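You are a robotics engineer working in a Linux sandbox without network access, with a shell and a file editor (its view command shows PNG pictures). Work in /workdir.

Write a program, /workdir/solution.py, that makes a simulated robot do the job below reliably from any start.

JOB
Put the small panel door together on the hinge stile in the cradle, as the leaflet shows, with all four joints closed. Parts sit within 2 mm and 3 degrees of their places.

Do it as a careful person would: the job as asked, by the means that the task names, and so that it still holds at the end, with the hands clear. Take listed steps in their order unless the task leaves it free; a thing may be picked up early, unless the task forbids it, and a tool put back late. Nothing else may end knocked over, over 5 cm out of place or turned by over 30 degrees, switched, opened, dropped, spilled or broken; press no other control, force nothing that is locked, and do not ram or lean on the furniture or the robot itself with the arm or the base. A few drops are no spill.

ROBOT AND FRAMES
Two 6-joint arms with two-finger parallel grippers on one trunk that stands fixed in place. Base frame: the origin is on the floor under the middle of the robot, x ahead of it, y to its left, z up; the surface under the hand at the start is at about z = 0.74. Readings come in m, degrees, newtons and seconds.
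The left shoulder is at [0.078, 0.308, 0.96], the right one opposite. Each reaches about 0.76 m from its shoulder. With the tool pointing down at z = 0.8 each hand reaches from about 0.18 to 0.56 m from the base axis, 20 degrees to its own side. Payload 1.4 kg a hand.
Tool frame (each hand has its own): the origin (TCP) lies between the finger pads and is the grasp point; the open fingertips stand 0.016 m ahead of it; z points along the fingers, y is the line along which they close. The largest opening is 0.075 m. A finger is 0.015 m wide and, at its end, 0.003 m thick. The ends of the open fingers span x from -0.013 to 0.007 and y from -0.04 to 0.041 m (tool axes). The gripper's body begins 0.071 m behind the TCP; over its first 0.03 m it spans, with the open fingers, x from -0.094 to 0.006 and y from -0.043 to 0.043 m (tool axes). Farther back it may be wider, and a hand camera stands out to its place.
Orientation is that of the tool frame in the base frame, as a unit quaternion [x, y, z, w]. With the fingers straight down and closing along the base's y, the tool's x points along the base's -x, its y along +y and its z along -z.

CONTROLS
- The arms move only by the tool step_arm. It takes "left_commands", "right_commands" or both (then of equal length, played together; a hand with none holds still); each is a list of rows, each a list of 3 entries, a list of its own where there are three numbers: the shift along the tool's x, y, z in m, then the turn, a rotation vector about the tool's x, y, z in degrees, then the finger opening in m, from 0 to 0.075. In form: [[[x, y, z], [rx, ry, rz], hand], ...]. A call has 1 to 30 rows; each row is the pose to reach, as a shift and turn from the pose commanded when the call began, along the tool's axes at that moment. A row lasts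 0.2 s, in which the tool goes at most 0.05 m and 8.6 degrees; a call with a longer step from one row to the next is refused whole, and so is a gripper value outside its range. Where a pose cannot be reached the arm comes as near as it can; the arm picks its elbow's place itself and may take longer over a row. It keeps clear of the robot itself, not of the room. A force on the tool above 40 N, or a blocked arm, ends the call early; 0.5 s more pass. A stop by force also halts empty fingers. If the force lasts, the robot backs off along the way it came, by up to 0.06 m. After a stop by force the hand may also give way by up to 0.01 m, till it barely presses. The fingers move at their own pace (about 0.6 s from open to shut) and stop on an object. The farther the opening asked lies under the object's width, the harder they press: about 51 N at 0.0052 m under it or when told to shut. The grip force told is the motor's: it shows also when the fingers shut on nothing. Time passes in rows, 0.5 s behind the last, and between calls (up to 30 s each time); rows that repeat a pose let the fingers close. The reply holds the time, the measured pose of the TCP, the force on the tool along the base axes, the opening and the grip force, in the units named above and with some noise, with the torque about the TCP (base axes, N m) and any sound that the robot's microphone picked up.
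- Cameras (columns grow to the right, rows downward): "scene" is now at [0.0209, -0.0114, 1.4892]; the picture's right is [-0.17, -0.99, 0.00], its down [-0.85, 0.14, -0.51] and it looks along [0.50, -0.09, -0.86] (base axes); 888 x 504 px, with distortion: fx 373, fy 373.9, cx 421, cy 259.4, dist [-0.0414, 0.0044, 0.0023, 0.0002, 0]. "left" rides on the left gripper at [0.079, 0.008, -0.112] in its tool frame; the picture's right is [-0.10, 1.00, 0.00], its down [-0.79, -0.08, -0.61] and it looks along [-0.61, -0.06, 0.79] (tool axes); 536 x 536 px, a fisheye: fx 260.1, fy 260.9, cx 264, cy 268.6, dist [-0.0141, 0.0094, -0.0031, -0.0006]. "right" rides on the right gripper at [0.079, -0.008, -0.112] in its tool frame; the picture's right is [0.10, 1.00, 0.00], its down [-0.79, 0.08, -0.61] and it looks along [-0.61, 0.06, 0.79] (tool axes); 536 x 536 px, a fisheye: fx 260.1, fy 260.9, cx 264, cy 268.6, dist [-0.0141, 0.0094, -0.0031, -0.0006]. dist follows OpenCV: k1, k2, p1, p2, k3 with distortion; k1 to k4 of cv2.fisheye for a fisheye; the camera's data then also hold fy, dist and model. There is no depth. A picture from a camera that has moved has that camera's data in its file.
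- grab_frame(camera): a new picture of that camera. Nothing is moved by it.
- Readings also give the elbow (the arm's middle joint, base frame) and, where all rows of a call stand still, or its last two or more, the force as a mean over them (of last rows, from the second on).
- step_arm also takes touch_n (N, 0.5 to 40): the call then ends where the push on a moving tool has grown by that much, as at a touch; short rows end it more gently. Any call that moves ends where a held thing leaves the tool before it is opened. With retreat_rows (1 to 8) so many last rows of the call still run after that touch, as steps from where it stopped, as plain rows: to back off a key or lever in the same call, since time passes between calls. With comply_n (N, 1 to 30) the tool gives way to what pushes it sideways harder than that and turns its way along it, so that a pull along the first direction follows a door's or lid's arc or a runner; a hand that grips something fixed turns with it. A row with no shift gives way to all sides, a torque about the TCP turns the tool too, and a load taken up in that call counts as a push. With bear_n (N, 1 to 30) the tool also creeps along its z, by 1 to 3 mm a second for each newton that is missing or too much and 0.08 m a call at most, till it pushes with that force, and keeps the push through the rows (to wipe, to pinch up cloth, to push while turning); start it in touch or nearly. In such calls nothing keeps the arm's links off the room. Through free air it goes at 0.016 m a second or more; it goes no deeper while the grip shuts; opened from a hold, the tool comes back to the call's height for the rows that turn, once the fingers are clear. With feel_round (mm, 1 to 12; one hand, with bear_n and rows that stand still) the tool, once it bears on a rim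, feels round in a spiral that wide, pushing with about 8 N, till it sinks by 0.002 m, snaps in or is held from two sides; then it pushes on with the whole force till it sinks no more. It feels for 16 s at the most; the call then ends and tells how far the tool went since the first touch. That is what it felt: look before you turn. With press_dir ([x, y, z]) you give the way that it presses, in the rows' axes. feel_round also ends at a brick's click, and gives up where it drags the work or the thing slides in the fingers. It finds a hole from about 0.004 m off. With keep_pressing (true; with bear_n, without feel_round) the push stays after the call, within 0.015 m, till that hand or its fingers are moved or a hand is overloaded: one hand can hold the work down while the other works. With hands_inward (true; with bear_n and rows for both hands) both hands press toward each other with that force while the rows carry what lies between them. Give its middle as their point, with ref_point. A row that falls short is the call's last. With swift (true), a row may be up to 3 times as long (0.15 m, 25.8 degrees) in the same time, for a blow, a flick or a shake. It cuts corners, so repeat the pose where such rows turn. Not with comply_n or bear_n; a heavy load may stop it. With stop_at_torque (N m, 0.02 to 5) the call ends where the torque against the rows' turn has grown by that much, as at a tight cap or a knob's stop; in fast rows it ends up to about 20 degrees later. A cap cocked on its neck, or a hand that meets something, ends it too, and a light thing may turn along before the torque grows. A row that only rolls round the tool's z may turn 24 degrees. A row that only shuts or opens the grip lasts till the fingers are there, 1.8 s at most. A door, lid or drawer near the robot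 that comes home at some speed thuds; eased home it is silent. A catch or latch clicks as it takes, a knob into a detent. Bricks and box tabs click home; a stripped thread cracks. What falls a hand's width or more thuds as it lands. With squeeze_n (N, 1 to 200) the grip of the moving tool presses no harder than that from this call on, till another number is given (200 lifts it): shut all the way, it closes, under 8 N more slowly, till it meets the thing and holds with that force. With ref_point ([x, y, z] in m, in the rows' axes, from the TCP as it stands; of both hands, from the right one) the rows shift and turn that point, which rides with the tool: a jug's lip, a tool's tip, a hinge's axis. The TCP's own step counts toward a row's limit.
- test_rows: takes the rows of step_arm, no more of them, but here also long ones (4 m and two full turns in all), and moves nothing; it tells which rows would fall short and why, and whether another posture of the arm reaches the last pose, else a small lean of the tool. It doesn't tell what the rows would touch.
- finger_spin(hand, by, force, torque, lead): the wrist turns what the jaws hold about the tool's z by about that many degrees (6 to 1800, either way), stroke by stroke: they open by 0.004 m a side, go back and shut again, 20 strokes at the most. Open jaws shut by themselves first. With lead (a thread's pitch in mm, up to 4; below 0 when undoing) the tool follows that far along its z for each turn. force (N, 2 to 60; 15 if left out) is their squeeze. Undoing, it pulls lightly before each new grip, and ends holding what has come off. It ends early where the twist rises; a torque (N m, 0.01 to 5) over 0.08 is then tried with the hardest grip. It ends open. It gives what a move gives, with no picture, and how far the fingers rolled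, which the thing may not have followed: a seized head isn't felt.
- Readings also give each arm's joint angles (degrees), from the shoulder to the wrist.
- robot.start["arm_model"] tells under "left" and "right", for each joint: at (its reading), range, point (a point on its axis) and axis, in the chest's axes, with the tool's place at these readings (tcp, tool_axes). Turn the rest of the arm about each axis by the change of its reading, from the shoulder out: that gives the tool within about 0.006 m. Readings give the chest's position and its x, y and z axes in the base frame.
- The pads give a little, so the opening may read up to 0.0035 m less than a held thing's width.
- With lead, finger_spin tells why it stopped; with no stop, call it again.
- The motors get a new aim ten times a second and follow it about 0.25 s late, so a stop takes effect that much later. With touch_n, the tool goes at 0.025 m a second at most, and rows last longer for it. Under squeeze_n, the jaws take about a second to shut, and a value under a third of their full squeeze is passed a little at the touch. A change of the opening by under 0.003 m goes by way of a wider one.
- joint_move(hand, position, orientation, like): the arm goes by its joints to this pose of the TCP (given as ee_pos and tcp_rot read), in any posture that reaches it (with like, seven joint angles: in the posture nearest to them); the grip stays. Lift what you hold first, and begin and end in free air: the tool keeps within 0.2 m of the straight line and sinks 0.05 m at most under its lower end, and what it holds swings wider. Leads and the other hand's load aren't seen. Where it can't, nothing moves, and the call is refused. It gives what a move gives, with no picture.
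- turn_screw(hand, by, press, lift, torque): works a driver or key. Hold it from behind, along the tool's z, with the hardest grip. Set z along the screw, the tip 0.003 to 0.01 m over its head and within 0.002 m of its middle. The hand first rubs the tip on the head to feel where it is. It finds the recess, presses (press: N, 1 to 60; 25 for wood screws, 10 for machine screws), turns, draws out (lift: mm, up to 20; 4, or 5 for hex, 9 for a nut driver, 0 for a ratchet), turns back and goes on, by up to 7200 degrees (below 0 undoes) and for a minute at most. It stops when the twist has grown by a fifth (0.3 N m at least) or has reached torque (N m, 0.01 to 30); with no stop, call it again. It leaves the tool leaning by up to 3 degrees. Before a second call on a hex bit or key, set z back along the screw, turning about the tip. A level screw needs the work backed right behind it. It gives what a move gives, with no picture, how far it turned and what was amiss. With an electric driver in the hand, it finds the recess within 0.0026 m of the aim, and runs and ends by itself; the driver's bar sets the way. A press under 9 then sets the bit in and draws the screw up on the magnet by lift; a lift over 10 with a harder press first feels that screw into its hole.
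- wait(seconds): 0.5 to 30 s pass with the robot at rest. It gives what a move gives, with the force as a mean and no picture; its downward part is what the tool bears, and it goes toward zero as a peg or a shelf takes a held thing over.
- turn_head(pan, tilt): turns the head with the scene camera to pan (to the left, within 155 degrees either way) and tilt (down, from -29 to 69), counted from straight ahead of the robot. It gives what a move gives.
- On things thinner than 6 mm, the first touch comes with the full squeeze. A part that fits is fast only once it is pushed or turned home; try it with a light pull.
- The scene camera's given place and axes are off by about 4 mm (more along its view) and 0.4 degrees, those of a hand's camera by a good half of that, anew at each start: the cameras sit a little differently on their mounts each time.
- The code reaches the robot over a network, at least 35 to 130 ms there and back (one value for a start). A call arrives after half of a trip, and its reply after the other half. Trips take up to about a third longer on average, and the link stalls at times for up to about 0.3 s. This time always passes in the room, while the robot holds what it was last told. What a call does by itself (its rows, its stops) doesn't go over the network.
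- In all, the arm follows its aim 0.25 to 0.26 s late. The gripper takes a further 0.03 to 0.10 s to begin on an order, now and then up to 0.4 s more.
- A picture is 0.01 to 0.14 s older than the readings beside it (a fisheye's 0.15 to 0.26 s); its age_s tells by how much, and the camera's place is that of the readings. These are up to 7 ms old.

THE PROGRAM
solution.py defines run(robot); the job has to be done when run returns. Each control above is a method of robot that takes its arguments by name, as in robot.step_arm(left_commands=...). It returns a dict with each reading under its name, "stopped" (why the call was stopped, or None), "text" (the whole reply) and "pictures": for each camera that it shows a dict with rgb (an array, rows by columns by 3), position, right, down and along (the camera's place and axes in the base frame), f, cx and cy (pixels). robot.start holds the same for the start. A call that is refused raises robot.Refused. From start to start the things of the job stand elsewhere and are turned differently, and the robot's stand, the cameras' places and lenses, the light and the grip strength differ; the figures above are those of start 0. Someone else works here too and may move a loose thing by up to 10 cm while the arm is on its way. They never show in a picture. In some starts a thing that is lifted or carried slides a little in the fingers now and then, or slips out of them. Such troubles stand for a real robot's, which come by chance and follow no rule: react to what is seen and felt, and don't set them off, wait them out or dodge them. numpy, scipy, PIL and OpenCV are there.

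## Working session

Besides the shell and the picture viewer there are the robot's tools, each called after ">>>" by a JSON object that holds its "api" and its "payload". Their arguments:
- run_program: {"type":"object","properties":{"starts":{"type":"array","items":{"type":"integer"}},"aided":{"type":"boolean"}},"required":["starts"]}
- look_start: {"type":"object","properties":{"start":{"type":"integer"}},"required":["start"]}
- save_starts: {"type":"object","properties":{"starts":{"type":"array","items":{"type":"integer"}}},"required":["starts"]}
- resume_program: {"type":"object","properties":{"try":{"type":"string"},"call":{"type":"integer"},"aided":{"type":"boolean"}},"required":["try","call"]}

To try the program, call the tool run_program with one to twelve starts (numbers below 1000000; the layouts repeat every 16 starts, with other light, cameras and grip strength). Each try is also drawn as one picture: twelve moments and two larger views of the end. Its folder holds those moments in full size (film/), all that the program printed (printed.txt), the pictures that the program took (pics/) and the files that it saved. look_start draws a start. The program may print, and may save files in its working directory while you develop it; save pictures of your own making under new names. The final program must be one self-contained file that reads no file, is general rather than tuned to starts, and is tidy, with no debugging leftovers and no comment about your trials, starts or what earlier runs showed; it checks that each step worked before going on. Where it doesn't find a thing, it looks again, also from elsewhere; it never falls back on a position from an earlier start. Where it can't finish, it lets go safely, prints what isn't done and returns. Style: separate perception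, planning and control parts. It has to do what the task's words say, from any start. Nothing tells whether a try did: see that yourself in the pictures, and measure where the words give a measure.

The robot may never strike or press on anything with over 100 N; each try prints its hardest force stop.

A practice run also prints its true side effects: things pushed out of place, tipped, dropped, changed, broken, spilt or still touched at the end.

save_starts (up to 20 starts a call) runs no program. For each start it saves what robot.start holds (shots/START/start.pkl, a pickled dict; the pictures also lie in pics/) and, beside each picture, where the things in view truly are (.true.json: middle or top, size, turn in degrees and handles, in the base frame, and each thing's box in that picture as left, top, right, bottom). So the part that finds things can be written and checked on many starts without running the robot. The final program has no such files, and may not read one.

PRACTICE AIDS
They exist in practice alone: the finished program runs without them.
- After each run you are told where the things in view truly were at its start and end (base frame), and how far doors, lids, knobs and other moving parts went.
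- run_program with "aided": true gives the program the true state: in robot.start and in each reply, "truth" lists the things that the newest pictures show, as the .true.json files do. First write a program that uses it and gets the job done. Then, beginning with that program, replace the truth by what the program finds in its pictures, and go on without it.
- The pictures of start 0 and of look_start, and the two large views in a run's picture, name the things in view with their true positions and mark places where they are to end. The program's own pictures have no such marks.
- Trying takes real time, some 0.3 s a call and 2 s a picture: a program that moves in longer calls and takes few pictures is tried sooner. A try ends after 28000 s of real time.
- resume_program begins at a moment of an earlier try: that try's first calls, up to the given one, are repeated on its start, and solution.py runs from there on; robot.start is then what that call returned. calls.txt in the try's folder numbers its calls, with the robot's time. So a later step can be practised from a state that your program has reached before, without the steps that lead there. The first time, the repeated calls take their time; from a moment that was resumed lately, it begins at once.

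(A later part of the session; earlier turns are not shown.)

```bash
cd /workdir/dev; cat p4_vision.py
```

```text
# ======================================================================================================
# Perception: pictures, and fitting shapes to them
# ======================================================================================================

def smooth_step(x, lo, hi):
    return np.clip((x - lo) / (hi - lo), 0, 1)


def sample(image, pixels):
    """Bilinear values of an image at an array of pixel positions."""
    flat = pixels.reshape(-1, 2).astype(np.float32)
    padded = np.zeros((-(-max(len(flat), 1) // 1024) * 1024, 2), np.float32)
    padded[:len(flat)] = flat
    values = cv2.remap(image, padded.reshape(-1, 1024, 2), None, cv2.INTER_LINEAR, borderMode=cv2.BORDER_REPLICATE)
    return values.reshape(len(padded), -1)[:len(flat)].reshape(pixels.shape[:-1] + image.shape[2:])


class View:
    """One picture with its camera model, its estimated pose T and maps of what each pixel may show."""

    def __init__(self, picture, table_tint=None):
        self.lens = picture
        along = unit(picture['along'])
        right = unit(picture['right'] - along * (along @ picture['right']))
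        self.read = pose(np.column_stack([right, np.cross(along, right), along]), picture['position'])
        self.T = self.read.copy()
        rgb = picture['rgb'].astype(np.float32)
        self.size = np.array(rgb.shape[1::-1])
        self.free = np.zeros(rgb.shape[:2], np.float32)
        self.free[3:-3, 3:-3] = 1
        if picture['model'] == 'fisheye':
            self.free *= ndimage.binary_erosion(ndimage.binary_fill_holes(cv2.medianBlur(picture['rgb'], 5).max(-1) > 7), iterations=5)
        self.colour = rgb @ np.array([[.33, 1, .5], [.34, -1, .5], [.33, 0, -1]], np.float32)
        soft = np.log(cv2.GaussianBlur(rgb, (0, 0), 0.7) + 3)
        tint = np.dstack([soft[..., 0] - soft[..., 1], soft[..., 2] - soft[..., 1], soft[..., 1]])
        self.tint = self._table_tint(tint) if table_tint is None else table_tint
        self.redness, blueness, light = np.moveaxis(tint - self.tint.astype(np.float32), -1, 0)
        ratio = -blueness / np.maximum(self.redness, 0.05)
        self.table = 1 - smooth_step(self.redness, 0.05, 0.11)
        red = smooth_step(self.redness, 0.28, 0.4) * (1 - smooth_step(ratio, 0.24, 0.36)) * (1 - smooth_step(light, 0.0, 0.3))
        wood = smooth_step(self.redness, 0.12, 0.22) * smooth_step(-blueness, 0.02, 0.08) * (1 - red)
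        glare = smooth_step(rgb[..., 0], 246, 253) * smooth_step(rgb[..., 1] - rgb[..., 2], 10, 25)
        self.table *= 1 - glare
        white = (1 - self.table) * (1 - red) * (1 - wood) * smooth_step(light, -1.1, -0.6)
        self.light, self.blank = light, smooth_step(rgb[..., 0], 240, 252)
        self.maps = np.dstack([np.maximum(wood, glare), red, white]).astype(np.float32)

    def _table_tint(self, tint):
        """The colour of the green bench top, against which all other colours are judged."""
        usable = tint[(self.free > 0) & (tint[..., 2] > np.log(45))]
        green = usable[:, 0] + 0.5 * usable[:, 1]
        return np.median(usable[green < np.percentile(green, 4) + 0.03], axis=0)

    def image_of(self, points):
        """Pixels of points given in the camera's own frame."""
        lens, k = self.lens, [float(k) for k in self.lens['dist']]
        x, y, z = np.moveaxis(points, -1, 0)
        if lens['model'] == 'fisheye':
            r = np.sqrt(x * x + y * y) + 1e-12
            t = np.minimum(np.arctan2(r, z), 1.6)
            s = t * (1 + t * t * (k[0] + t * t * (k[1] + t * t * (k[2] + t * t * k[3])))) / r
            u, v = x * s, y * s
        else:
            z = np.maximum(z, np.sqrt(x * x + y * y) / 2.2 + 1e-9)
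            x, y = x / z, y / z
            r2 = x * x + y * y
            s = 1 + r2 * (k[0] + r2 * (k[1] + r2 * k[4]))
            u, v = x * s + 2 * k[2] * x * y + k[3] * (r2 + 2 * x * x), y * s + k[2] * (r2 + 2 * y * y) + 2 * k[3] * x * y
        return np.stack([lens['f'] * u + lens['cx'], lens['fy'] * v + lens['cy']], -1)

    def project(self, points):
        return self.image_of((points - self.T[:3, 3]) @ self.T[:3, :3])

    def rays(self, pixels):
        """Unit directions in the base frame through the pixels."""
        lens = self.lens
        K = np.array([[lens['f'], 0, lens['cx']], [0, lens['fy'], lens['cy']], [0, 0, 1.0]])
        undistort = cv2.fisheye.undistortPoints if lens['model'] == 'fisheye' else cv2.undistortPoints
        flat = undistort(np.asarray(pixels, float).reshape(-1, 1, 2), K, np.asarray(lens['dist'], float))[:, 0]
        d = np.column_stack([flat, np.ones(len(flat))])
        return d / np.linalg.norm(d, axis=1, keepdims=True) @ self.T[:3, :3].T

    def on_plane(self, pixels, z):
        d = self.rays(pixels)
        return self.T[:3, 3] + d * ((z - self.T[2, 3]) / np.minimum(d[:, 2], -1e-3))[:, None]

    def paint(self, outlines, margin=0):
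        """A mask of the convex outlines, which are given as pixels."""
        mask = np.zeros(self.free.shape, np.uint8)
        for pixels in outlines:
            cv2.fillConvexPoly(mask, cv2.convexHull(np.round(pixels * 16).astype(np.int32)), 1, shift=4)
        return cv2.dilate(mask, cv2.getStructuringElement(cv2.MORPH_ELLIPSE, (2 * margin + 1,) * 2))

    def cover(self, outlines, margin):
        """Marks the convex outlines, given as pixels, as hidden."""
        self.free *= 1 - self.paint(outlines, margin)

    def unhidden(self, points, bodies):
        seen = np.ones(len(points), bool)
        for body in bodies:
            seen[seen] = ~body.hides(self.T[:3, 3], points[seen])
        return seen


class Edges:
    """The edge points of one body that a view should show, and what is to be expected across each."""

    def __init__(self, view, body, bodies, spacing=4.0, masked=True):
        self.view, self.body = view, body
        shape, R, eye = body.shape, body.T[:3, :3], view.T[:3, 3]
        points = apply(body.T, shape.points)
        sight = eye - points
        sight /= np.linalg.norm(sight, axis=1, keepdims=True)
        n1, n2 = shape.n1 @ R.T, shape.n2 @ R.T
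        f1, f2 = (n1 * sight).sum(1), (n2 * sight).sum(1)
        pixels = view.project(points)
        tangent = view.project(points + 1.5 * MM * shape.along @ R.T) - pixels
        pitch = np.linalg.norm(tangent, axis=1) + 1e-6
        stride = 2 ** np.round(np.log2(np.maximum(spacing / pitch, 1))).astype(int)
        keep = (shape.order % stride == 0) & (pitch > 0.25) & np.where(shape.convex, np.maximum(f1, f2), np.minimum(f1, f2)).clip(0).astype(bool)
        if masked:
            keep &= sample(view.free, pixels) > 0.99
        keep[keep] = view.unhidden((points + 0.15 * MM * (n1 + n2))[keep], bodies)
        self.index = np.flatnonzero(keep)
        self.local, self.pixels, self.material = shape.points[keep], pixels[keep], shape.material[keep]
        self.tangent = tangent[keep] / pitch[keep, None]
        self.normal = self.tangent[:, ::-1] * [1, -1]
        points, n1, n2, convex = points[keep], n1[keep], n2[keep], shape.convex[keep]

        def across(direction):
            return np.sign(((view.project(points + 0.1 * MM * direction) - self.pixels) * self.normal).sum(1))

        self.dark = across(shape.dark[keep] @ R.T) * shape.dark[keep].any(1)
        outline = ~convex | (np.minimum(f1, f2)[keep] <= 0.03)
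        self.outward = across(np.where(convex[:, None], n1 + n2, -n1)) * outline * (self.dark == 0)

    def __len__(self):
        return len(self.local)

    def measure(self, reach):
        """Finds, within reach pixels across each edge point, the strongest steps of colour."""
        view = self.view
        offsets = np.arange(-reach - 2, reach + 2.01, 0.5)
        across = self.pixels[:, None] + offsets[:, None] * self.normal[:, None]
        strip = across[:, :, None] + np.array([-1.4, 0, 1.4])[:, None] * self.tangent[:, None, None]
        colour = sample(view.colour, strip).mean(2)
        step = colour[:, 3:-1] - colour[:, 1:-3] + 0.6 * (colour[:, 4:] - colour[:, :-4])
        size = np.sqrt((step ** 2) @ np.array([1, 2.5, 1.5], np.float32))
        peak = (size[:, 1:-1] > size[:, :-2]) & (size[:, 1:-1] >= size[:, 2:])
        bend = np.minimum(size[:, :-2] - 2 * size[:, 1:-1] + size[:, 2:], -1e-6)
        place = offsets[3:-3] + 0.25 * np.clip((size[:, :-2] - size[:, 2:]) / bend, -1, 1)
        contrast = size[:, 1:-1] / (colour[:, 3:-3, 0] + 30)
        strength = contrast ** 2 / (contrast ** 2 + 0.2 ** 2)
        kind = np.take_along_axis(sample(view.maps, across), self.material[:, None, None], 2)[..., 0]
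        leaving = (kind[:, :-6] - kind[:, 6:]) * self.outward[:, None]
        leaving = np.where(self.material[:, None] == WHITE, np.maximum(leaving, 0), leaving)
        inner = np.where(self.outward[:, None] > 0, kind[:, :-6], kind[:, 6:])
        factor = np.where(self.outward[:, None] != 0, np.clip(0.15 + 0.35 * inner + 0.5 * leaving, 0.02, 1),
                          0.1 + 0.4 * np.minimum(kind[:, :-6], kind[:, 6:]))
        darker = -step[:, 1:-1, 0] * self.dark[:, None]
        factor = np.where(self.dark[:, None] != 0, np.where(darker > 0, 0.9, 0.02), factor)
        self.strength = strength * factor * peak * (sample(view.free, across[:, 3:-3]) > 0.99)
        best = np.argsort(-self.strength, axis=1)[:, :4]
        self.strength, self.place = np.take_along_axis(self.strength, best, 1), np.take_along_axis(place, best, 1)

    def residuals(self, width):
        """Distance to the likeliest step across each point, and how far it can be trusted."""
        points = apply(self.body.T, self.local)
        gap = self.place - ((self.view.project(points) - self.pixels) * self.normal).sum(1)[:, None]
        weight = self.strength * np.exp(-0.5 * (gap / width) ** 2)
        best = weight.argmax(1)[:, None]
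        return points, np.take_along_axis(gap, best, 1)[:, 0], np.take_along_axis(weight, best, 1)[:, 0]

    def gradient(self, points):
        """Pixels across the edge per metre that a point moves along the base axes."""
        here = self.view.project(points)
        return np.stack([((self.view.project(points + 1e-5 * e) - here) * self.normal).sum(1) for e in np.eye(3)], 1) / 1e-5

    def support(self):
        """Mean agreement of the outline and the slot rims with the picture, from 0 to 1."""
        telling = (self.outward != 0) | (self.dark != 0)
        return float(self.residuals(0.8)[2][telling].mean()) if telling.any() else 0.0


class Fit:
    """Adjusts the poses of bodies and views together until the bodies' edges match the pictures."""

    def __init__(self, views, bodies, others=()):
        self.views, self.bodies, self.all = list(views), list(bodies), list(bodies) + list(others)
        self.nodes, self.priors, self.edges = [], [], []

    def loosen(self, node, cov, T=None, base=None):
        """Lets a pose vary about T, which is given in the frame of base if there is one."""
        if node not in self.nodes:
            self.nodes.append(node)
        if T is None:
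            T = node.T.copy() if base is None else inv(base.T) @ node.T
        self.priors.append((node, base, T, np.linalg.inv(cov)))
        return self

    def _columns(self, node):
        start = 6 * self.nodes.index(node)
        return slice(start, start + 6)

    def _step(self, width):
        n = 6 * len(self.nodes)
        H, g = np.zeros((n, n)), np.zeros(n)
        for edges in self.edges:
            points, gap, weight = edges.residuals(width)
            slope = edges.gradient(points)
            J = np.zeros((len(points), n))
            for node, sign in ((edges.body, 1), (edges.view, -1)):
                if node in self.nodes:
                    J[:, self._columns(node)] = sign * np.hstack([slope, np.cross(points - node.T[:3, 3], slope)])
            weighted = J.T * weight / max(width, 0.8) ** 2
            H += weighted @ J
            g += weighted @ gap
        self.strain = 0.0
        for node, base, T, information in self.priors:
            error = difference(T if base is None else base.T @ T, node.T)
            J = np.zeros((6, n))
            J[:, self._columns(node)] = np.eye(6)
            if base in self.nodes:
                lever = skew(node.T[:3, 3] - base.T[:3, 3])
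                J[:, self._columns(base)] = -np.block([[np.eye(3), -lever], [np.zeros((3, 3)), np.eye(3)]])
            H += J.T @ information @ J
            g += J.T @ information @ error
            self.strain += error @ information @ error
        self.cov = np.linalg.inv(H)
        for node, d in zip(self.nodes, (self.cov @ g).reshape(-1, 6)):
            node.T = nudged(node.T, d)

    def solve(self, widths=(3, 2, 1.2, 0.8)):
        for width in widths:
            self.edges = [e for v in self.views for b in self.bodies if len(e := Edges(v, b, self.all))]
            for edges in self.edges:
                edges.measure(np.ceil(2.5 * width))
            for _ in range(4):
                self._step(width)
        return self

    def support(self, body=None, view=None):
        """Agreement with the pictures, from 0 to 1, and the number of edge points it rests on."""
        chosen = [e for e in self.edges if body in (None, e.body) and view in (None, e.view)]
        counts = [np.count_nonzero((e.outward != 0) | (e.dark != 0)) for e in chosen]
        return sum(e.support() * n for e, n in zip(chosen, counts)) / max(sum(counts), 1), sum(counts)

    def worth(self):
        """How much of the pictures is explained, less what that strains the expectations."""
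        support, count = self.support()
        return support * count - 0.3 * self.strain

    def weakest(self, body):
        """The least agreement with any picture that shows enough of the body; the panel's pale edges count for more."""
        supports = [support for support, count in (self.support(body, view) for view in self.views) if count > 25]
        return float(min(supports, default=1.0)) * (1.6 if body.shape is PANEL else 1)

    def covariance(self, node):
        return self.cov[self._columns(node), self._columns(node)]


def search(node, cov, views, bodies, others=(), keep=3, seed=0):
    """Coarse poses for one view or one body, drawn from cov, at which the bodies' colours match the pictures best."""
    random, origin = np.random.default_rng(seed), node.T[:3, 3]
    root, sets = np.linalg.cholesky(cov), []
    for view, body in itertools.product(views, bodies):
        edges = Edges(view, body, [*bodies, *others], spacing=7.0, masked=False)
        rim = edges.outward != 0
        if rim.any():
            sets.append((view, apply(body.T, edges.local[rim]), (edges.normal * edges.outward[:, None])[rim], edges.material[rim]))
    if not sets:
        return [node.T.copy()]
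    blurred = {}

    def score(draws, blur):
        d = draws @ root.T
        moves = np.tile(np.eye(4), (len(d), 1, 1))
        moves[:, :3, :3] = Rotation.from_rotvec(d[:, 3:]).as_matrix()
        moves[:, :3, 3] = origin + d[:, :3] - moves[:, :3, :3] @ origin
        if node in views:
            moves = np.linalg.inv(moves)
        total = -0.15 * (draws ** 2).sum(1)
        for view, points, outward, material in sets:
            pixels = view.image_of(place(inv(view.T) @ moves, points).astype(np.float32))
            if (view, blur) not in blurred:
                blurred[view, blur] = cv2.GaussianBlur(np.dstack([(view.maps - 0.4) * view.free[..., None], view.light]), (0, 0), blur)
            inner, outer = (sample(blurred[view, blur], pixels + np.float32(s * blur * outward)) for s in (-1.2, 1.2))
            fits = (inner - 0.8 * outer)[:, np.arange(len(points)), material]
            if (material == WHITE).all():
                fits = np.maximum(fits, inner[..., WHITE] * 1.8 * np.tanh(6 * np.abs(inner - outer)[..., 3]) * sample(view.free, pixels))
            total = total + fits.sum(1)
        return total

    draws = np.vstack([np.zeros(6), random.normal(size=(900, 6)) * random.uniform(0.4, 1.3, (900, 1))])
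    for blur, scale, survivors in ((5.0, 0.35, 16), (3.0, 0.2, 12), (3.0, 0.1, 10), (1.6, 0.06, 10), (1.6, 0.03, 10)):
        best = draws[np.argsort(-score(draws, blur))[:survivors]]
        draws = np.vstack([best, np.repeat(best, 25, 0) + scale * random.normal(size=(25 * survivors, 6))])
    found = []
    for draw in draws[np.argsort(-score(draws, 1.6))[:60]]:
        if len(found) < keep and all(np.linalg.norm(draw - other) > 0.3 for other in found):
            found.append(draw)
    return [nudged(node.T, root @ draw) for draw in found]


def align(node, cov, views, bodies, others, mean=None):
    """Moves a view or a body to the best fit that starts from its own pose or a searched one. Returns that fit's worth."""
    def fitted(start):
        node.T = start
        fit = Fit(views, bodies, others).loosen(node, cov, expected if mean is None else mean).solve((3, 1.5))
        return fit.worth(), node.T, fit.support()[0]

    expected = node.T
    trials = [fitted(expected)]
    if trials[0][2] < 0.5 or np.trace(cov[:3, :3]) > (9 * MM) ** 2:
        node.T = expected
        trials += [fitted(start) for start in search(node, cov, views, bodies, others, keep=2)]
    worth, node.T, _ = max(trials, key=lambda trial: trial[0])
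    return worth
```

```bash
cd /workdir/dev; cat p6_survey.py p6z_sight.py
```

```text
# ======================================================================================================
# Perception: finding things on the bench
# ======================================================================================================

class Bench:
    """The outline of the green bench top, whose front edge is the only one that a hand may reach round."""

    BORDER, UNDERCUT = 0.025, 0.08

    def __init__(self, view):
        green = ndimage.binary_opening((view.table * view.free > 0.5) & (view.light > -1.1), iterations=3)
        labels, count = ndimage.label(green)
        if not count:
            raise Trouble('the bench is not in view')
        areas = np.bincount(labels.ravel())[1:]
        pixels = np.argwhere(np.isin(labels, 1 + np.flatnonzero(areas > 0.06 * areas.max())))[::3, ::-1]
        points = view.on_plane(pixels, TABLE_Z)
        corners = cv2.convexHull(points[np.hypot(points[:, 0], points[:, 1]) < 1.3, :2].astype(np.float32))[:, 0]
        sides = np.roll(corners, -1, 0) - corners
        self.inward = directions(sides[:, ::-1] * [-1, 1])
        self.levels, self.front = (corners * self.inward).sum(1), np.argmin(sides[:, 1])

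    def inside(self, points):
        """How far inside the rim each of the points lies."""
        return (points[..., :2] @ self.inward.T - self.levels).min(-1)

    def overhang(self, points):
        return self.levels[self.front] - points[..., :2] @ self.inward[self.front]

    def distance(self, points):
        out, high = self.overhang(points) - self.BORDER, points[..., 2] - TABLE_Z
        return np.where(out > 0, np.minimum(np.hypot(out, np.maximum(high, 0)), high + self.UNDERCUT), high)


class Clues:
    """For each pixel and material of a view, how much it speaks for or against a thing not yet known."""

    def __init__(self, view, known, bench):
        self.view, self.screens = view, [body for body in known if body.shape is LEAFLET_STAND]
        claimed = np.zeros(view.maps.shape, np.float32)
        for body in known:
            outlines = [view.project(apply(body.T, wire(corners))) for corners in body.shape.corners]
            for material, pixels in zip(body.shape.materials, outlines):
                claimed[..., material] = np.maximum(claimed[..., material], view.paint([pixels], 1))
            if body.shape is LEAFLET_STAND:
                claimed[..., WOOD] = np.maximum(claimed[..., WOOD], 0.6 * view.paint(outlines))
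        grid = np.stack(np.meshgrid(*[np.arange(1, n, 3) for n in view.size]), -1)
        over_bench = bench.inside(view.on_plane(grid, TABLE_Z)).reshape(grid.shape[:2]) > 0.003
        over_bench = cv2.resize(over_bench.astype(np.float32), tuple(view.size), interpolation=cv2.INTER_NEAREST)
        against = (1 - view.maps) * ((0.4 + 1.1 * view.table) * (1 - claimed.max(-1)))[..., None]
        self.gain = ((view.maps * (1 - claimed) * over_bench[..., None] - against) * view.free[..., None]).astype(np.float32)

    def rate(self, shape, poses):
        """Share of the shape's skin that would account for unexplained pixels, for each of a stack of poses."""
        seen = inv(self.view.T) @ poses
        points, eyes = place(seen, shape.skin).astype(np.float32), np.linalg.inv(seen)[:, :3, 3]
        facing = (eyes @ shape.skin_normal.T - (shape.skin * shape.skin_normal).sum(1)) / np.sqrt((points ** 2).sum(-1))
        gain = sample(self.gain, self.view.image_of(points))[:, np.arange(len(shape.skin)), shape.skin_material]
        return 3 * (gain * np.maximum(facing, 0)).mean(1) * self.view.unhidden(poses[:, :3, 3], self.screens)


def overlap(shape, poses, bodies):
    """How deep the shape would stick in the bench or the bodies, for each of a stack of poses."""
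    points = place(poses, np.vstack([shape.skin[:120], *shape.corners]))
    depth = (TABLE_Z - points[..., 2]).max(1)
    for body in bodies:
        depth = np.maximum(depth, -body.distance(points).min(1))
    return np.maximum(depth, 0)


def lies_under(part, bodies):
    """Whether lifting the part would take another one along."""
    lifted = np.array([shifted(part.T, height * UP) for height in (0.015, 0.03)])
    return overlap(part.shape, lifted, [body for body in bodies if body.shape in (RAIL, PANEL, STILE)]).max() > 2 * MM


def spun(poses, yaw, shift):
    """Each of a stack of poses turned about the vertical through its origin, and shifted."""
    moved = poses.copy()
    moved[:, :3, :3] = Rotation.from_rotvec(np.outer(yaw, UP)).as_matrix() @ poses[:, :3, :3]
    moved[:, :3, 3] += shift
    return moved


def tipped(shape, poses, turns):
    """Each of a stack of poses turned by a rotation vector, with the shape's lowest corner kept at its height."""
    moved, corners = poses.copy(), shape.corners.reshape(-1, 3)
    moved[:, :3, :3] = Rotation.from_rotvec(turns).as_matrix() @ poses[:, :3, :3]
    moved[:, 2, 3] += place(poses, corners)[..., 2].min(1) - place(moved, corners)[..., 2].min(1)
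    return moved


def rough_poses(clues, shape, known, near=None, keep=8):
    """Resting poses at which a shape would account for most of what the views leave unexplained."""
    first, count = clues[0], 1500 * (2 + len(STANCES[shape]))
    seeds = np.argwhere(first.gain[..., np.unique(shape.materials)].max(-1) > 0.3)[:, ::-1]
    if near is not None and len(seeds):
        seeds = seeds[np.linalg.norm(first.view.on_plane(seeds, near[0][2]) - near[0], axis=1) < near[1]]
    if not len(seeds):
        return []
    kinds = RANDOM.integers(len(STANCES[shape]), size=count)
    poses = np.array(STANCES[shape])[kinds]
    spots = first.view.on_plane(RANDOM.choice(seeds, count), poses[:, 2, 3])
    poses = spun(poses, RANDOM.uniform(0, 2 * np.pi, count), spots * [1, 1, 0])
    aside = np.einsum('kij,kj->ki', poses[:, :3, :3], RANDOM.choice(shape.skin, count)) * [0.8, 0.8, 0]
    poses[::3, :3, 3] += aside[::3]

    def rate(stack):
        return np.concatenate([np.mean([c.rate(shape, stack[i:i + 1000]) for c in clues], 0) for i in range(0, len(stack), 1000)])

    def distinct(poses, scores, kinds, limit):
        chosen, ends = [], place(poses, np.diag(shape.bounds[1]))
        for i in np.argsort(-scores)[:600]:
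            middle, axes = poses[chosen, :3, 3] - poses[i, :3, 3], ends[chosen] - ends[i]
            if not ((kinds[chosen] == kinds[i]) & (np.linalg.norm(middle, axis=1) < 0.012) & (np.linalg.norm(axes, axis=2).max(1, initial=0) < 0.03)).any():
                chosen.append(i)
        return chosen[:limit]

    chosen = distinct(poses, rate(poses), kinds, 60)
    poses, kinds = poses[chosen], kinds[chosen]
    leaning = (np.abs(poses[:, 2, :3]).max(1) < 0.998) & (shape is not LEAFLET)
    sway = np.where(leaning[:, None], [4, 4, 8], [0, 0, 8]) * DEG
    for scale in (1, 1, 1, 0.5, 0.5, 0.5, 0.25, 0.12):
        steps = RANDOM.normal(size=(2, len(poses), 16, 3)) * scale * (np.arange(16) > 0)[:, None]
        trials = tipped(shape, np.repeat(poses, 16, 0), (steps[0] * sway[:, None]).reshape(-1, 3))
        trials[:, :2, 3] += 0.008 * steps[1].reshape(-1, 3)[:, :2]
        scores = (rate(trials) - 15 * np.maximum(overlap(shape, trials, known) - 3 * MM, 0) * np.repeat(leaning, 16)).reshape(-1, 16)
        poses, scores = trials.reshape(-1, 16, 4, 4)[np.arange(len(poses)), scores.argmax(1)], scores.max(1)
    scores = rate(poses) - 15 * np.maximum(overlap(shape, poses, known) - 3 * MM, 0) - 0.06 * leaning
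    return list(poses[distinct(poses, scores, kinds, keep)])


def lies_square(T, shape):
    return np.abs(T[2, :3]).max() > 0.998 and abs((shape.corners @ T[2, :3]).min() + T[2, 3] - TABLE_Z) < 2 * MM


def find(name, shape, views, known, bench, near=None, refuted=()):
    """The body of that shape, on the bench or in the door, which best accounts for what the known ones leave unexplained, or None.

    near is a centre and radius to search within; refuted are spots where a closer look has found nothing.
    """
    clues, best = [Clues(view, known, bench) for view in views], (0.6, None)
    in_door = [shifted(cradle.T @ home, proud * UP) for cradle in known if cradle.shape is CRADLE for home in HOMES.get(shape, ()) for proud in (0, 0.015)]
    for number, T in enumerate(in_door + rough_poses(clues, shape, known, near)):
        body, square = Body(name, shape, T), lies_square(T, shape) or shape is LEAFLET
        fit = Fit(views, [body], known).loosen(body, spread([5, 5, 0.5], [0.5, 0.5, 4]) if square else spread([8, 8, 6], [8, 8, 5])).solve()
        body.cov = fit.covariance(body) + (spread([2, 2, 0.3], [0.3, 0.3, 0.5]) if square else spread(3, 3))
        share = np.mean([c.rate(shape, body.T[None])[0] for c in clues])
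        support, count = fit.support()
        score = share + support * min(count / 16, 1) + 0.08 * square - 15 * max(overlap(shape, body.T[None], known)[0] - 3 * MM, 0)
        score -= 0.25 * sum(np.linalg.norm(spot - body.T[:3, 3]) < 0.03 for spot in refuted) * (near is None)
        if number < len(in_door):
            score = score + 0.7 - 0.12 * (number % 2) if share > 0.2 else -np.inf
        body.dbg = (share, *fit.support(), score)  #D
        body.doubtful = score < 1.5 or not square
        if score > best[0]:
            best = score, body
    return best[1]


def find_held(body, tool, view, known, bench):
    """The pose of a held body, slid and pivoted between the pads, whose colour and outline best match the view."""
    shape, clues, sigma = body.shape, Clues(view, known, bench), np.array([0.03, 25 * DEG, 0.03])
    edges = Edges(view, body, [body], spacing=12.0, masked=False)
    rim = edges.index[edges.outward != 0]
    if not len(rim):
        return body.T
    slope = np.dstack(np.gradient(cv2.GaussianBlur(view.light, (0, 0), 2.5))[::-1])
    slope *= (view.free / (np.linalg.norm(slope, axis=-1) + 0.004))[..., None]

    def moved(draws):
        moves = np.tile(np.eye(4), (len(draws), 1, 1))
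        moves[:, :3, :3], moves[:, :3, 3] = Rotation.from_rotvec(np.outer(draws[:, 1] * sigma[1], EY)).as_matrix(), draws * sigma * [1, 0, 1]
        return tool @ moves @ inv(tool) @ body.T

    def rate(draws):
        poses = moved(draws)
        pixels, onward = (view.image_of(place(inv(view.T) @ poses, shape.points[rim] + step * shape.along[rim])) for step in (0, MM))
        tangent, found = directions(onward - pixels), sample(slope, pixels)
        outline = np.abs((found * tangent[..., ::-1] * [1, -1]).sum(-1)) - np.abs((found * tangent).sum(-1))
        between_pads = body.at(np.eye(4)).distance(np.linalg.inv(poses)[:, :3] @ tool @ [0, 0, 0.008, 1]) < 6 * MM
        return 2 * outline.mean(1) + clues.rate(shape, poses) + between_pads - 0.01 * (draws ** 2).sum(1)

    draws = np.vstack([np.zeros(3), RANDOM.normal(size=(15000, 3))])
    for scale in (0.12, 0.06, 0.03, 0):
        best = draws[np.argsort(-np.concatenate([rate(draws[i:i + 1000]) for i in range(0, len(draws), 1000)]))[:20]]
        draws = np.vstack([best, np.repeat(best, 30, 0) + scale * RANDOM.normal(size=(600, 3))])
    body = body.at(moved(best[:1])[0])
    Fit([view], [body], known).loosen(body, spread([5, 2, 5], [2, 4, 2], tool)).solve()
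    return body.T


def agreement(view, body, bodies):
    """The share of a body's visible skin that has its colour in the view; 1 where too little of it is visible."""
    shape = body.shape
    points = apply(body.T, shape.skin + 0.3 * MM * shape.skin_normal)
    facing = (directions(view.T[:3, 3] - points) * (shape.skin_normal @ body.T[:3, :3].T)).sum(1)
    pixels = view.project(points)
    seen = (facing > 0.25) & (sample(view.free, pixels) > 0.99) & view.unhidden(points, bodies)
    if seen.sum() < 8:
        return 1.0
    colours = sample(view.maps, pixels[seen])
    colours[:, WHITE] = 1 - sample(view.table, pixels[seen])
    colours += sample(view.blank, pixels[seen])[:, None]
    return float(np.minimum(2 * colours[np.arange(seen.sum()), shape.skin_material[seen]], 1).mean())


def groove_evidence(view, part, bodies):
    """How much a view speaks for the groove being in the face assumed rather than in the opposite one."""
    total, across, eye = 0.0, np.linspace(-7, 7, 15) * MM, apply(inv(part.groove_frame), view.T[:3, 3])
    along = np.linspace(-1, 1, 16) * min(0.84 * part.shape.blocks[0].max(), 0.09)
    for s in (1, -1):
        points = apply(part.groove_frame, [[(s * 22.6 * MM, y, z) for y in across] for z in along])
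        pixels = view.project(points)
        seen = (view.unhidden(points.reshape(-1, 3), bodies).reshape(points.shape[:2]) & (sample(view.free, pixels) > 0.99)).all(1)
        span = np.abs((pixels[:, -1] - pixels[:, 0]) @ (directions(pixels[-1, 7] - pixels[0, 7] + 1e-6)[::-1] * [1, -1]))
        seen &= span > 4
        if seen.sum() > 3:
            profile = np.median(np.log(sample(view.colour, pixels[seen])[..., 0] + 5), 0)
            lips = np.interp(np.arange(15), [1.5, 12.5], [profile[1:3].mean(), profile[12:14].mean()])
            stripe, frontal = np.abs(lips - profile)[4:11].max(), abs(eye[1]) < abs(eye[0]) - 0.0225
            total += s * seen.mean() * min(span[seen].mean() / 12, 1) ** 2 * np.clip((stripe - 0.18) / 0.08, -1 if frontal else -0.25, 2)
    return total


class Sight:
    """Keeps the poses of the things on the bench, of the hands and of what they hold up to date."""

    def __init__(self, robot, arms):
        self.robot, self.arms = robot, arms
        self.bodies, self.bench, self.scene, self.tints, self.stocked = [], None, None, {}, False
        self.refuted = []

    def named(self, name):
        return next((body for body in self.bodies if body.name == name), None)

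    def besides(self, *excluded):
        return [body for body in self.bodies if body not in excluded]

    def take(self, camera):
        """A new view in which the arms are masked."""
        view = View(self.robot.grab_frame(camera=camera)['pictures'][camera], self.tints.get(camera))
        self.tints[camera], view.arm = view.tint, self.arms.get(camera)
        if view.arm:
            view.q = joints(camera, view.read @ inv(camera_mount(camera)))
            view.T = view.arm.calibration.camera(view.q)
            view.cover([view.image_of(apply(inv(camera_mount(camera)), wire(piece))) for piece in hand_outline(view.arm.width)], 3)
        return view

    def mask_arms(self, view):
        shell = Rotation.random(40, random_state=0).apply(EX)
        for arm in self.arms.values():
            if arm is not view.arm:
                centres, radii = (np.concatenate(v) for v in zip(arm.links(), (apply(arm.tool, CAMERA_BALLS[:, :3]), CAMERA_BALLS[:, 3])))
                pieces = [apply(arm.tool, wire(piece)) for piece in hand_outline(arm.width)] + list(centres[:, None] + radii[:, None, None] * shell)
                ahead = [(piece - view.T[:3, 3]) @ view.T[:3, 2] > 0.01 for piece in pieces]
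                view.cover([view.project(piece[keep]) for piece, keep in zip(pieces, ahead) if keep.sum() > 3], 4)
        return view

    def loads(self):
        return [arm.held for arm in self.arms.values() if arm.load]

    def overview(self):
        """A new view from the head, set in line with what is known."""
        self.scene = self.mask_arms(self.take('scene'))
        if self.bench is None:
            self.bench = Bench(self.scene)
        Fit([self.scene], self._landmarks()).loosen(self.scene, spread(4, 0.4)).solve()
        return self.scene

    def discover(self, name, views, near=None):
        """Searches the views for a thing. If it is there, that replaces what was known of it."""
        old, filled = self.named(name), name == 'panel rest' and not self.stocked
        known = self.besides(old) + self.loads()
        body = find(name, FULL_REST if filled else THINGS[name], views, known, self.bench, near, self.refuted)
        note('discover', name, body and (np.round(body.dbg, 2).tolist(), body.T[:3, 3] / MM, body.T[2, :3] * 10))  #D
        if body is None:
            return None
        body.shape = LEAFLET_STAND if name == 'leaflet' else THINGS[name]
        if name == 'cradle':
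            body.T = frame([*body.T[:2, 3], STANCES[CRADLE][0][2, 3]], UP, body.T[:3, 1] * np.sign(body.T[0, 1]))
        self.bodies = self.besides(old) + [body]
        if filled:
            self.stocked = True
            self.bodies += [Body(part, THINGS[part], body.T @ pose(None, SLOTS[THINGS[part]]), spread([4, 2, 0.5], [1.5, 0.3, 1], body.T))
                            for part in ('panel', 'stile')]
        return body

    def forget(self, name):
        """Gives up a thing that a closer look has not borne out."""
        body = self.named(name)
        self.refuted.append(body.T[:3, 3])
        self.bodies.remove(body)

    def missing(self):
        return [name for name in THINGS if not self.named(name) and name not in [load.name for load in self.loads()]]

    def take_stock(self, views):
        """Drops what is no longer where it was, and searches the views for all that is missing."""
        shares = {body: agreement(views[0], body, self.bodies + self.loads()) for body in self._landmarks(self.named('cradle'))}
        note('stock', ' '.join(f'{b.name}:{s:.2f}' for b, s in shares.items()))  #D
        doubted = [body for body, share in shares.items() if share < 0.7]
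        self.bodies = self.besides(*doubted)
        for name in THINGS:
            if name in self.missing() and (self.stocked or name not in ('panel', 'stile')):
                self.discover(name, views)
        self.bodies += [body for body in doubted if shares[body] > 0.45 and not self.named(body.name)]

    def confirms(self, body, fit, leeway=0):
        """Whether the pictures of a fit show the body where it is thought to be; leeway points of its outline need not be seen."""
        support, count = fit.support(body)
        share = min(agreement(view, body, fit.all) for view in fit.views)
        note('  confirms', body.name, round(support, 2), count, round(share, 2))  #D
        return share > (0.6 if support > 0.5 else 0.75) and (support * count > (0.1 if body.shape is PANEL else 0.25) * (count - leeway) or count < 12)

    @staticmethod
    def misses(body, fit):
        """Whether much of a body should show in the pictures of a fit and next to nothing of it does."""
        support, count = fit.support(body)
        return support < 0.06 and count > 80

    def _landmarks(self, *excluded):
        return [body for body in self.besides(*excluded) if body.shape is not LEAFLET_STAND]

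    def _follow_slip(self, arm, body, views, others):
        """Sets a held body where the views show it, in case it has slid or pivoted between the pads."""
        axes, expected = np.kron(np.eye(2), arm.tool[:3, :3]), body.T
        lever, cov = axes @ np.block([[np.eye(3), -skew(arm.load.T[:3, 3])], [np.zeros((3, 3)), np.eye(3)]]), axes @ body.cov @ axes.T
        near = Fit(views, [body], others).loosen(body, cov).solve((3, 1.5))
        trials = [(near.worth() + 5, body.T, cov)]
        edge_on = body.shape is PANEL and all(abs(unit(view.T[:3, 3] - body.T[:3, 3]) @ body.T[:3, 1]) < 0.25 for view in views)
        for slide, pivot in ((9, 2), (5, 15)) * (near.weakest(body) < 0.5 and not edge_on):
            body.T, wide = expected, cov + lever @ spread([slide, 1, slide], [1, pivot, 1]) @ lever.T
            trials.append((align(body, wide, views, [body], others), body.T, wide))
        _, body.T, body.cov = max(trials, key=lambda trial: trial[0])

    def find_load(self, arm, watcher):
        """Finds with the watcher's camera how a part sits in the arm's hand, however far it has slid or pivoted."""
        load = arm.load
        load.cov = spread(3, 3)
        fit = self.look([arm, watcher])
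        before, support = (load.T, load.doubtful), fit.support(fit.bodies[-1])[0]
        found = inv(arm.tool) @ find_held(arm.held, arm.tool, fit.views[1], self.bodies, self.bench)
        if np.dot(apart(found, load.T), [1, 0.1]) > 3 * MM:
            load.T, load.cov = found, spread(3, 3)
            fit = self.look([arm, watcher])
            note('find_load', difference(load.T, before[0]) / ([MM] * 3 + [DEG] * 3), load.doubtful, support, fit.support(fit.bodies[-1]))  #D
            if load.doubtful or fit.support(fit.bodies[-1])[0] < 1.15 * support:
                load.T, load.doubtful = before

    def look(self, arms, unsure=()):
        """Takes a picture with each of the arms' cameras and fits everything in them. Returns the fit."""
        views, priors = [self.take(arm.side) for arm in arms], {}
        for view in views:
            calibration = view.arm.calibration
            local = calibration.local
            priors[view] = calibration.doubt(view.q), inv(local) @ view.T
            self.mask_arms(view)
            align(view, priors[view][0], [view], self._landmarks(*unsure), [*unsure, *self.loads()], priors[view][1])
        held = {view: view.arm.load.at(view.T @ inv(view.arm.calibration.mount) @ view.arm.load.T) for view in views if view.arm.load}
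        things = self._landmarks() + list(held.values())
        others = [body for body in self.bodies if body not in things] + [arm.held for arm in self.arms.values() if arm.load and arm not in arms]
        before = {body: body.T for body in things}
        for body in unsure:
            align(body, body.cov, views, [body], [b for b in things + others if b is not body])
        for view, body in held.items():
            self._follow_slip(view.arm, body, views, [b for b in things + others if b is not body])
        fit = Fit(views, things, others)
        for view in views:
            fit.loosen(view, *priors[view])
        for body in self._landmarks(self.named('cradle')):
            fit.loosen(body, *(body.anchor if body.anchor and body not in unsure else (body.cov, before[body])))
        for view, body in held.items():
            fit.loosen(body, body.cov, inv(view.arm.calibration.mount) @ view.arm.load.T, view)
        fit.solve((2, 1.2, 0.8))
        for body in self._landmarks(self.named('cradle')):
            if fit.support(body)[0] > 0.3:
                body.cov = fit.covariance(body) + spread(0.7, 0.3)
            else:
                body.T = before[body]
        for view in views:
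            view.arm.calibration.learn(view.q, view.T, fit.covariance(view))
        for view, body in held.items():
            load = view.arm.load
            load.cov, load.doubtful = spread(1.2, 0.8), not self.confirms(body, fit) or fit.weakest(body) < 0.15
            if not load.doubtful:
                load.T = view.arm.calibration.mount @ inv(view.T) @ body.T
        for body, kept in [(body, body) for body in self.bodies] + [(body, view.arm.load) for view, body in held.items()]:
            if body.shape in GROOVE_AXES and fit.support(body)[0] > 0.4:
                kept.groove = np.clip(kept.groove + sum(groove_evidence(view, body, fit.all) for view in views), -6, 6)
        dump_faces(self, fit)  #D
        note('look', [a.side[0] for a in arms], [f'{difference(v.T, priors[v][1]) / ([MM] * 3 + [DEG] * 3)}' for v in views], ' '.join(f'{b.name[:1] + b.name[-1]}:{fit.support(b)[0]:.2f}/{fit.support(b)[1]}' for b in things if fit.support(b)[1]))  #D
        snap(fit)  #D
        return fit
```

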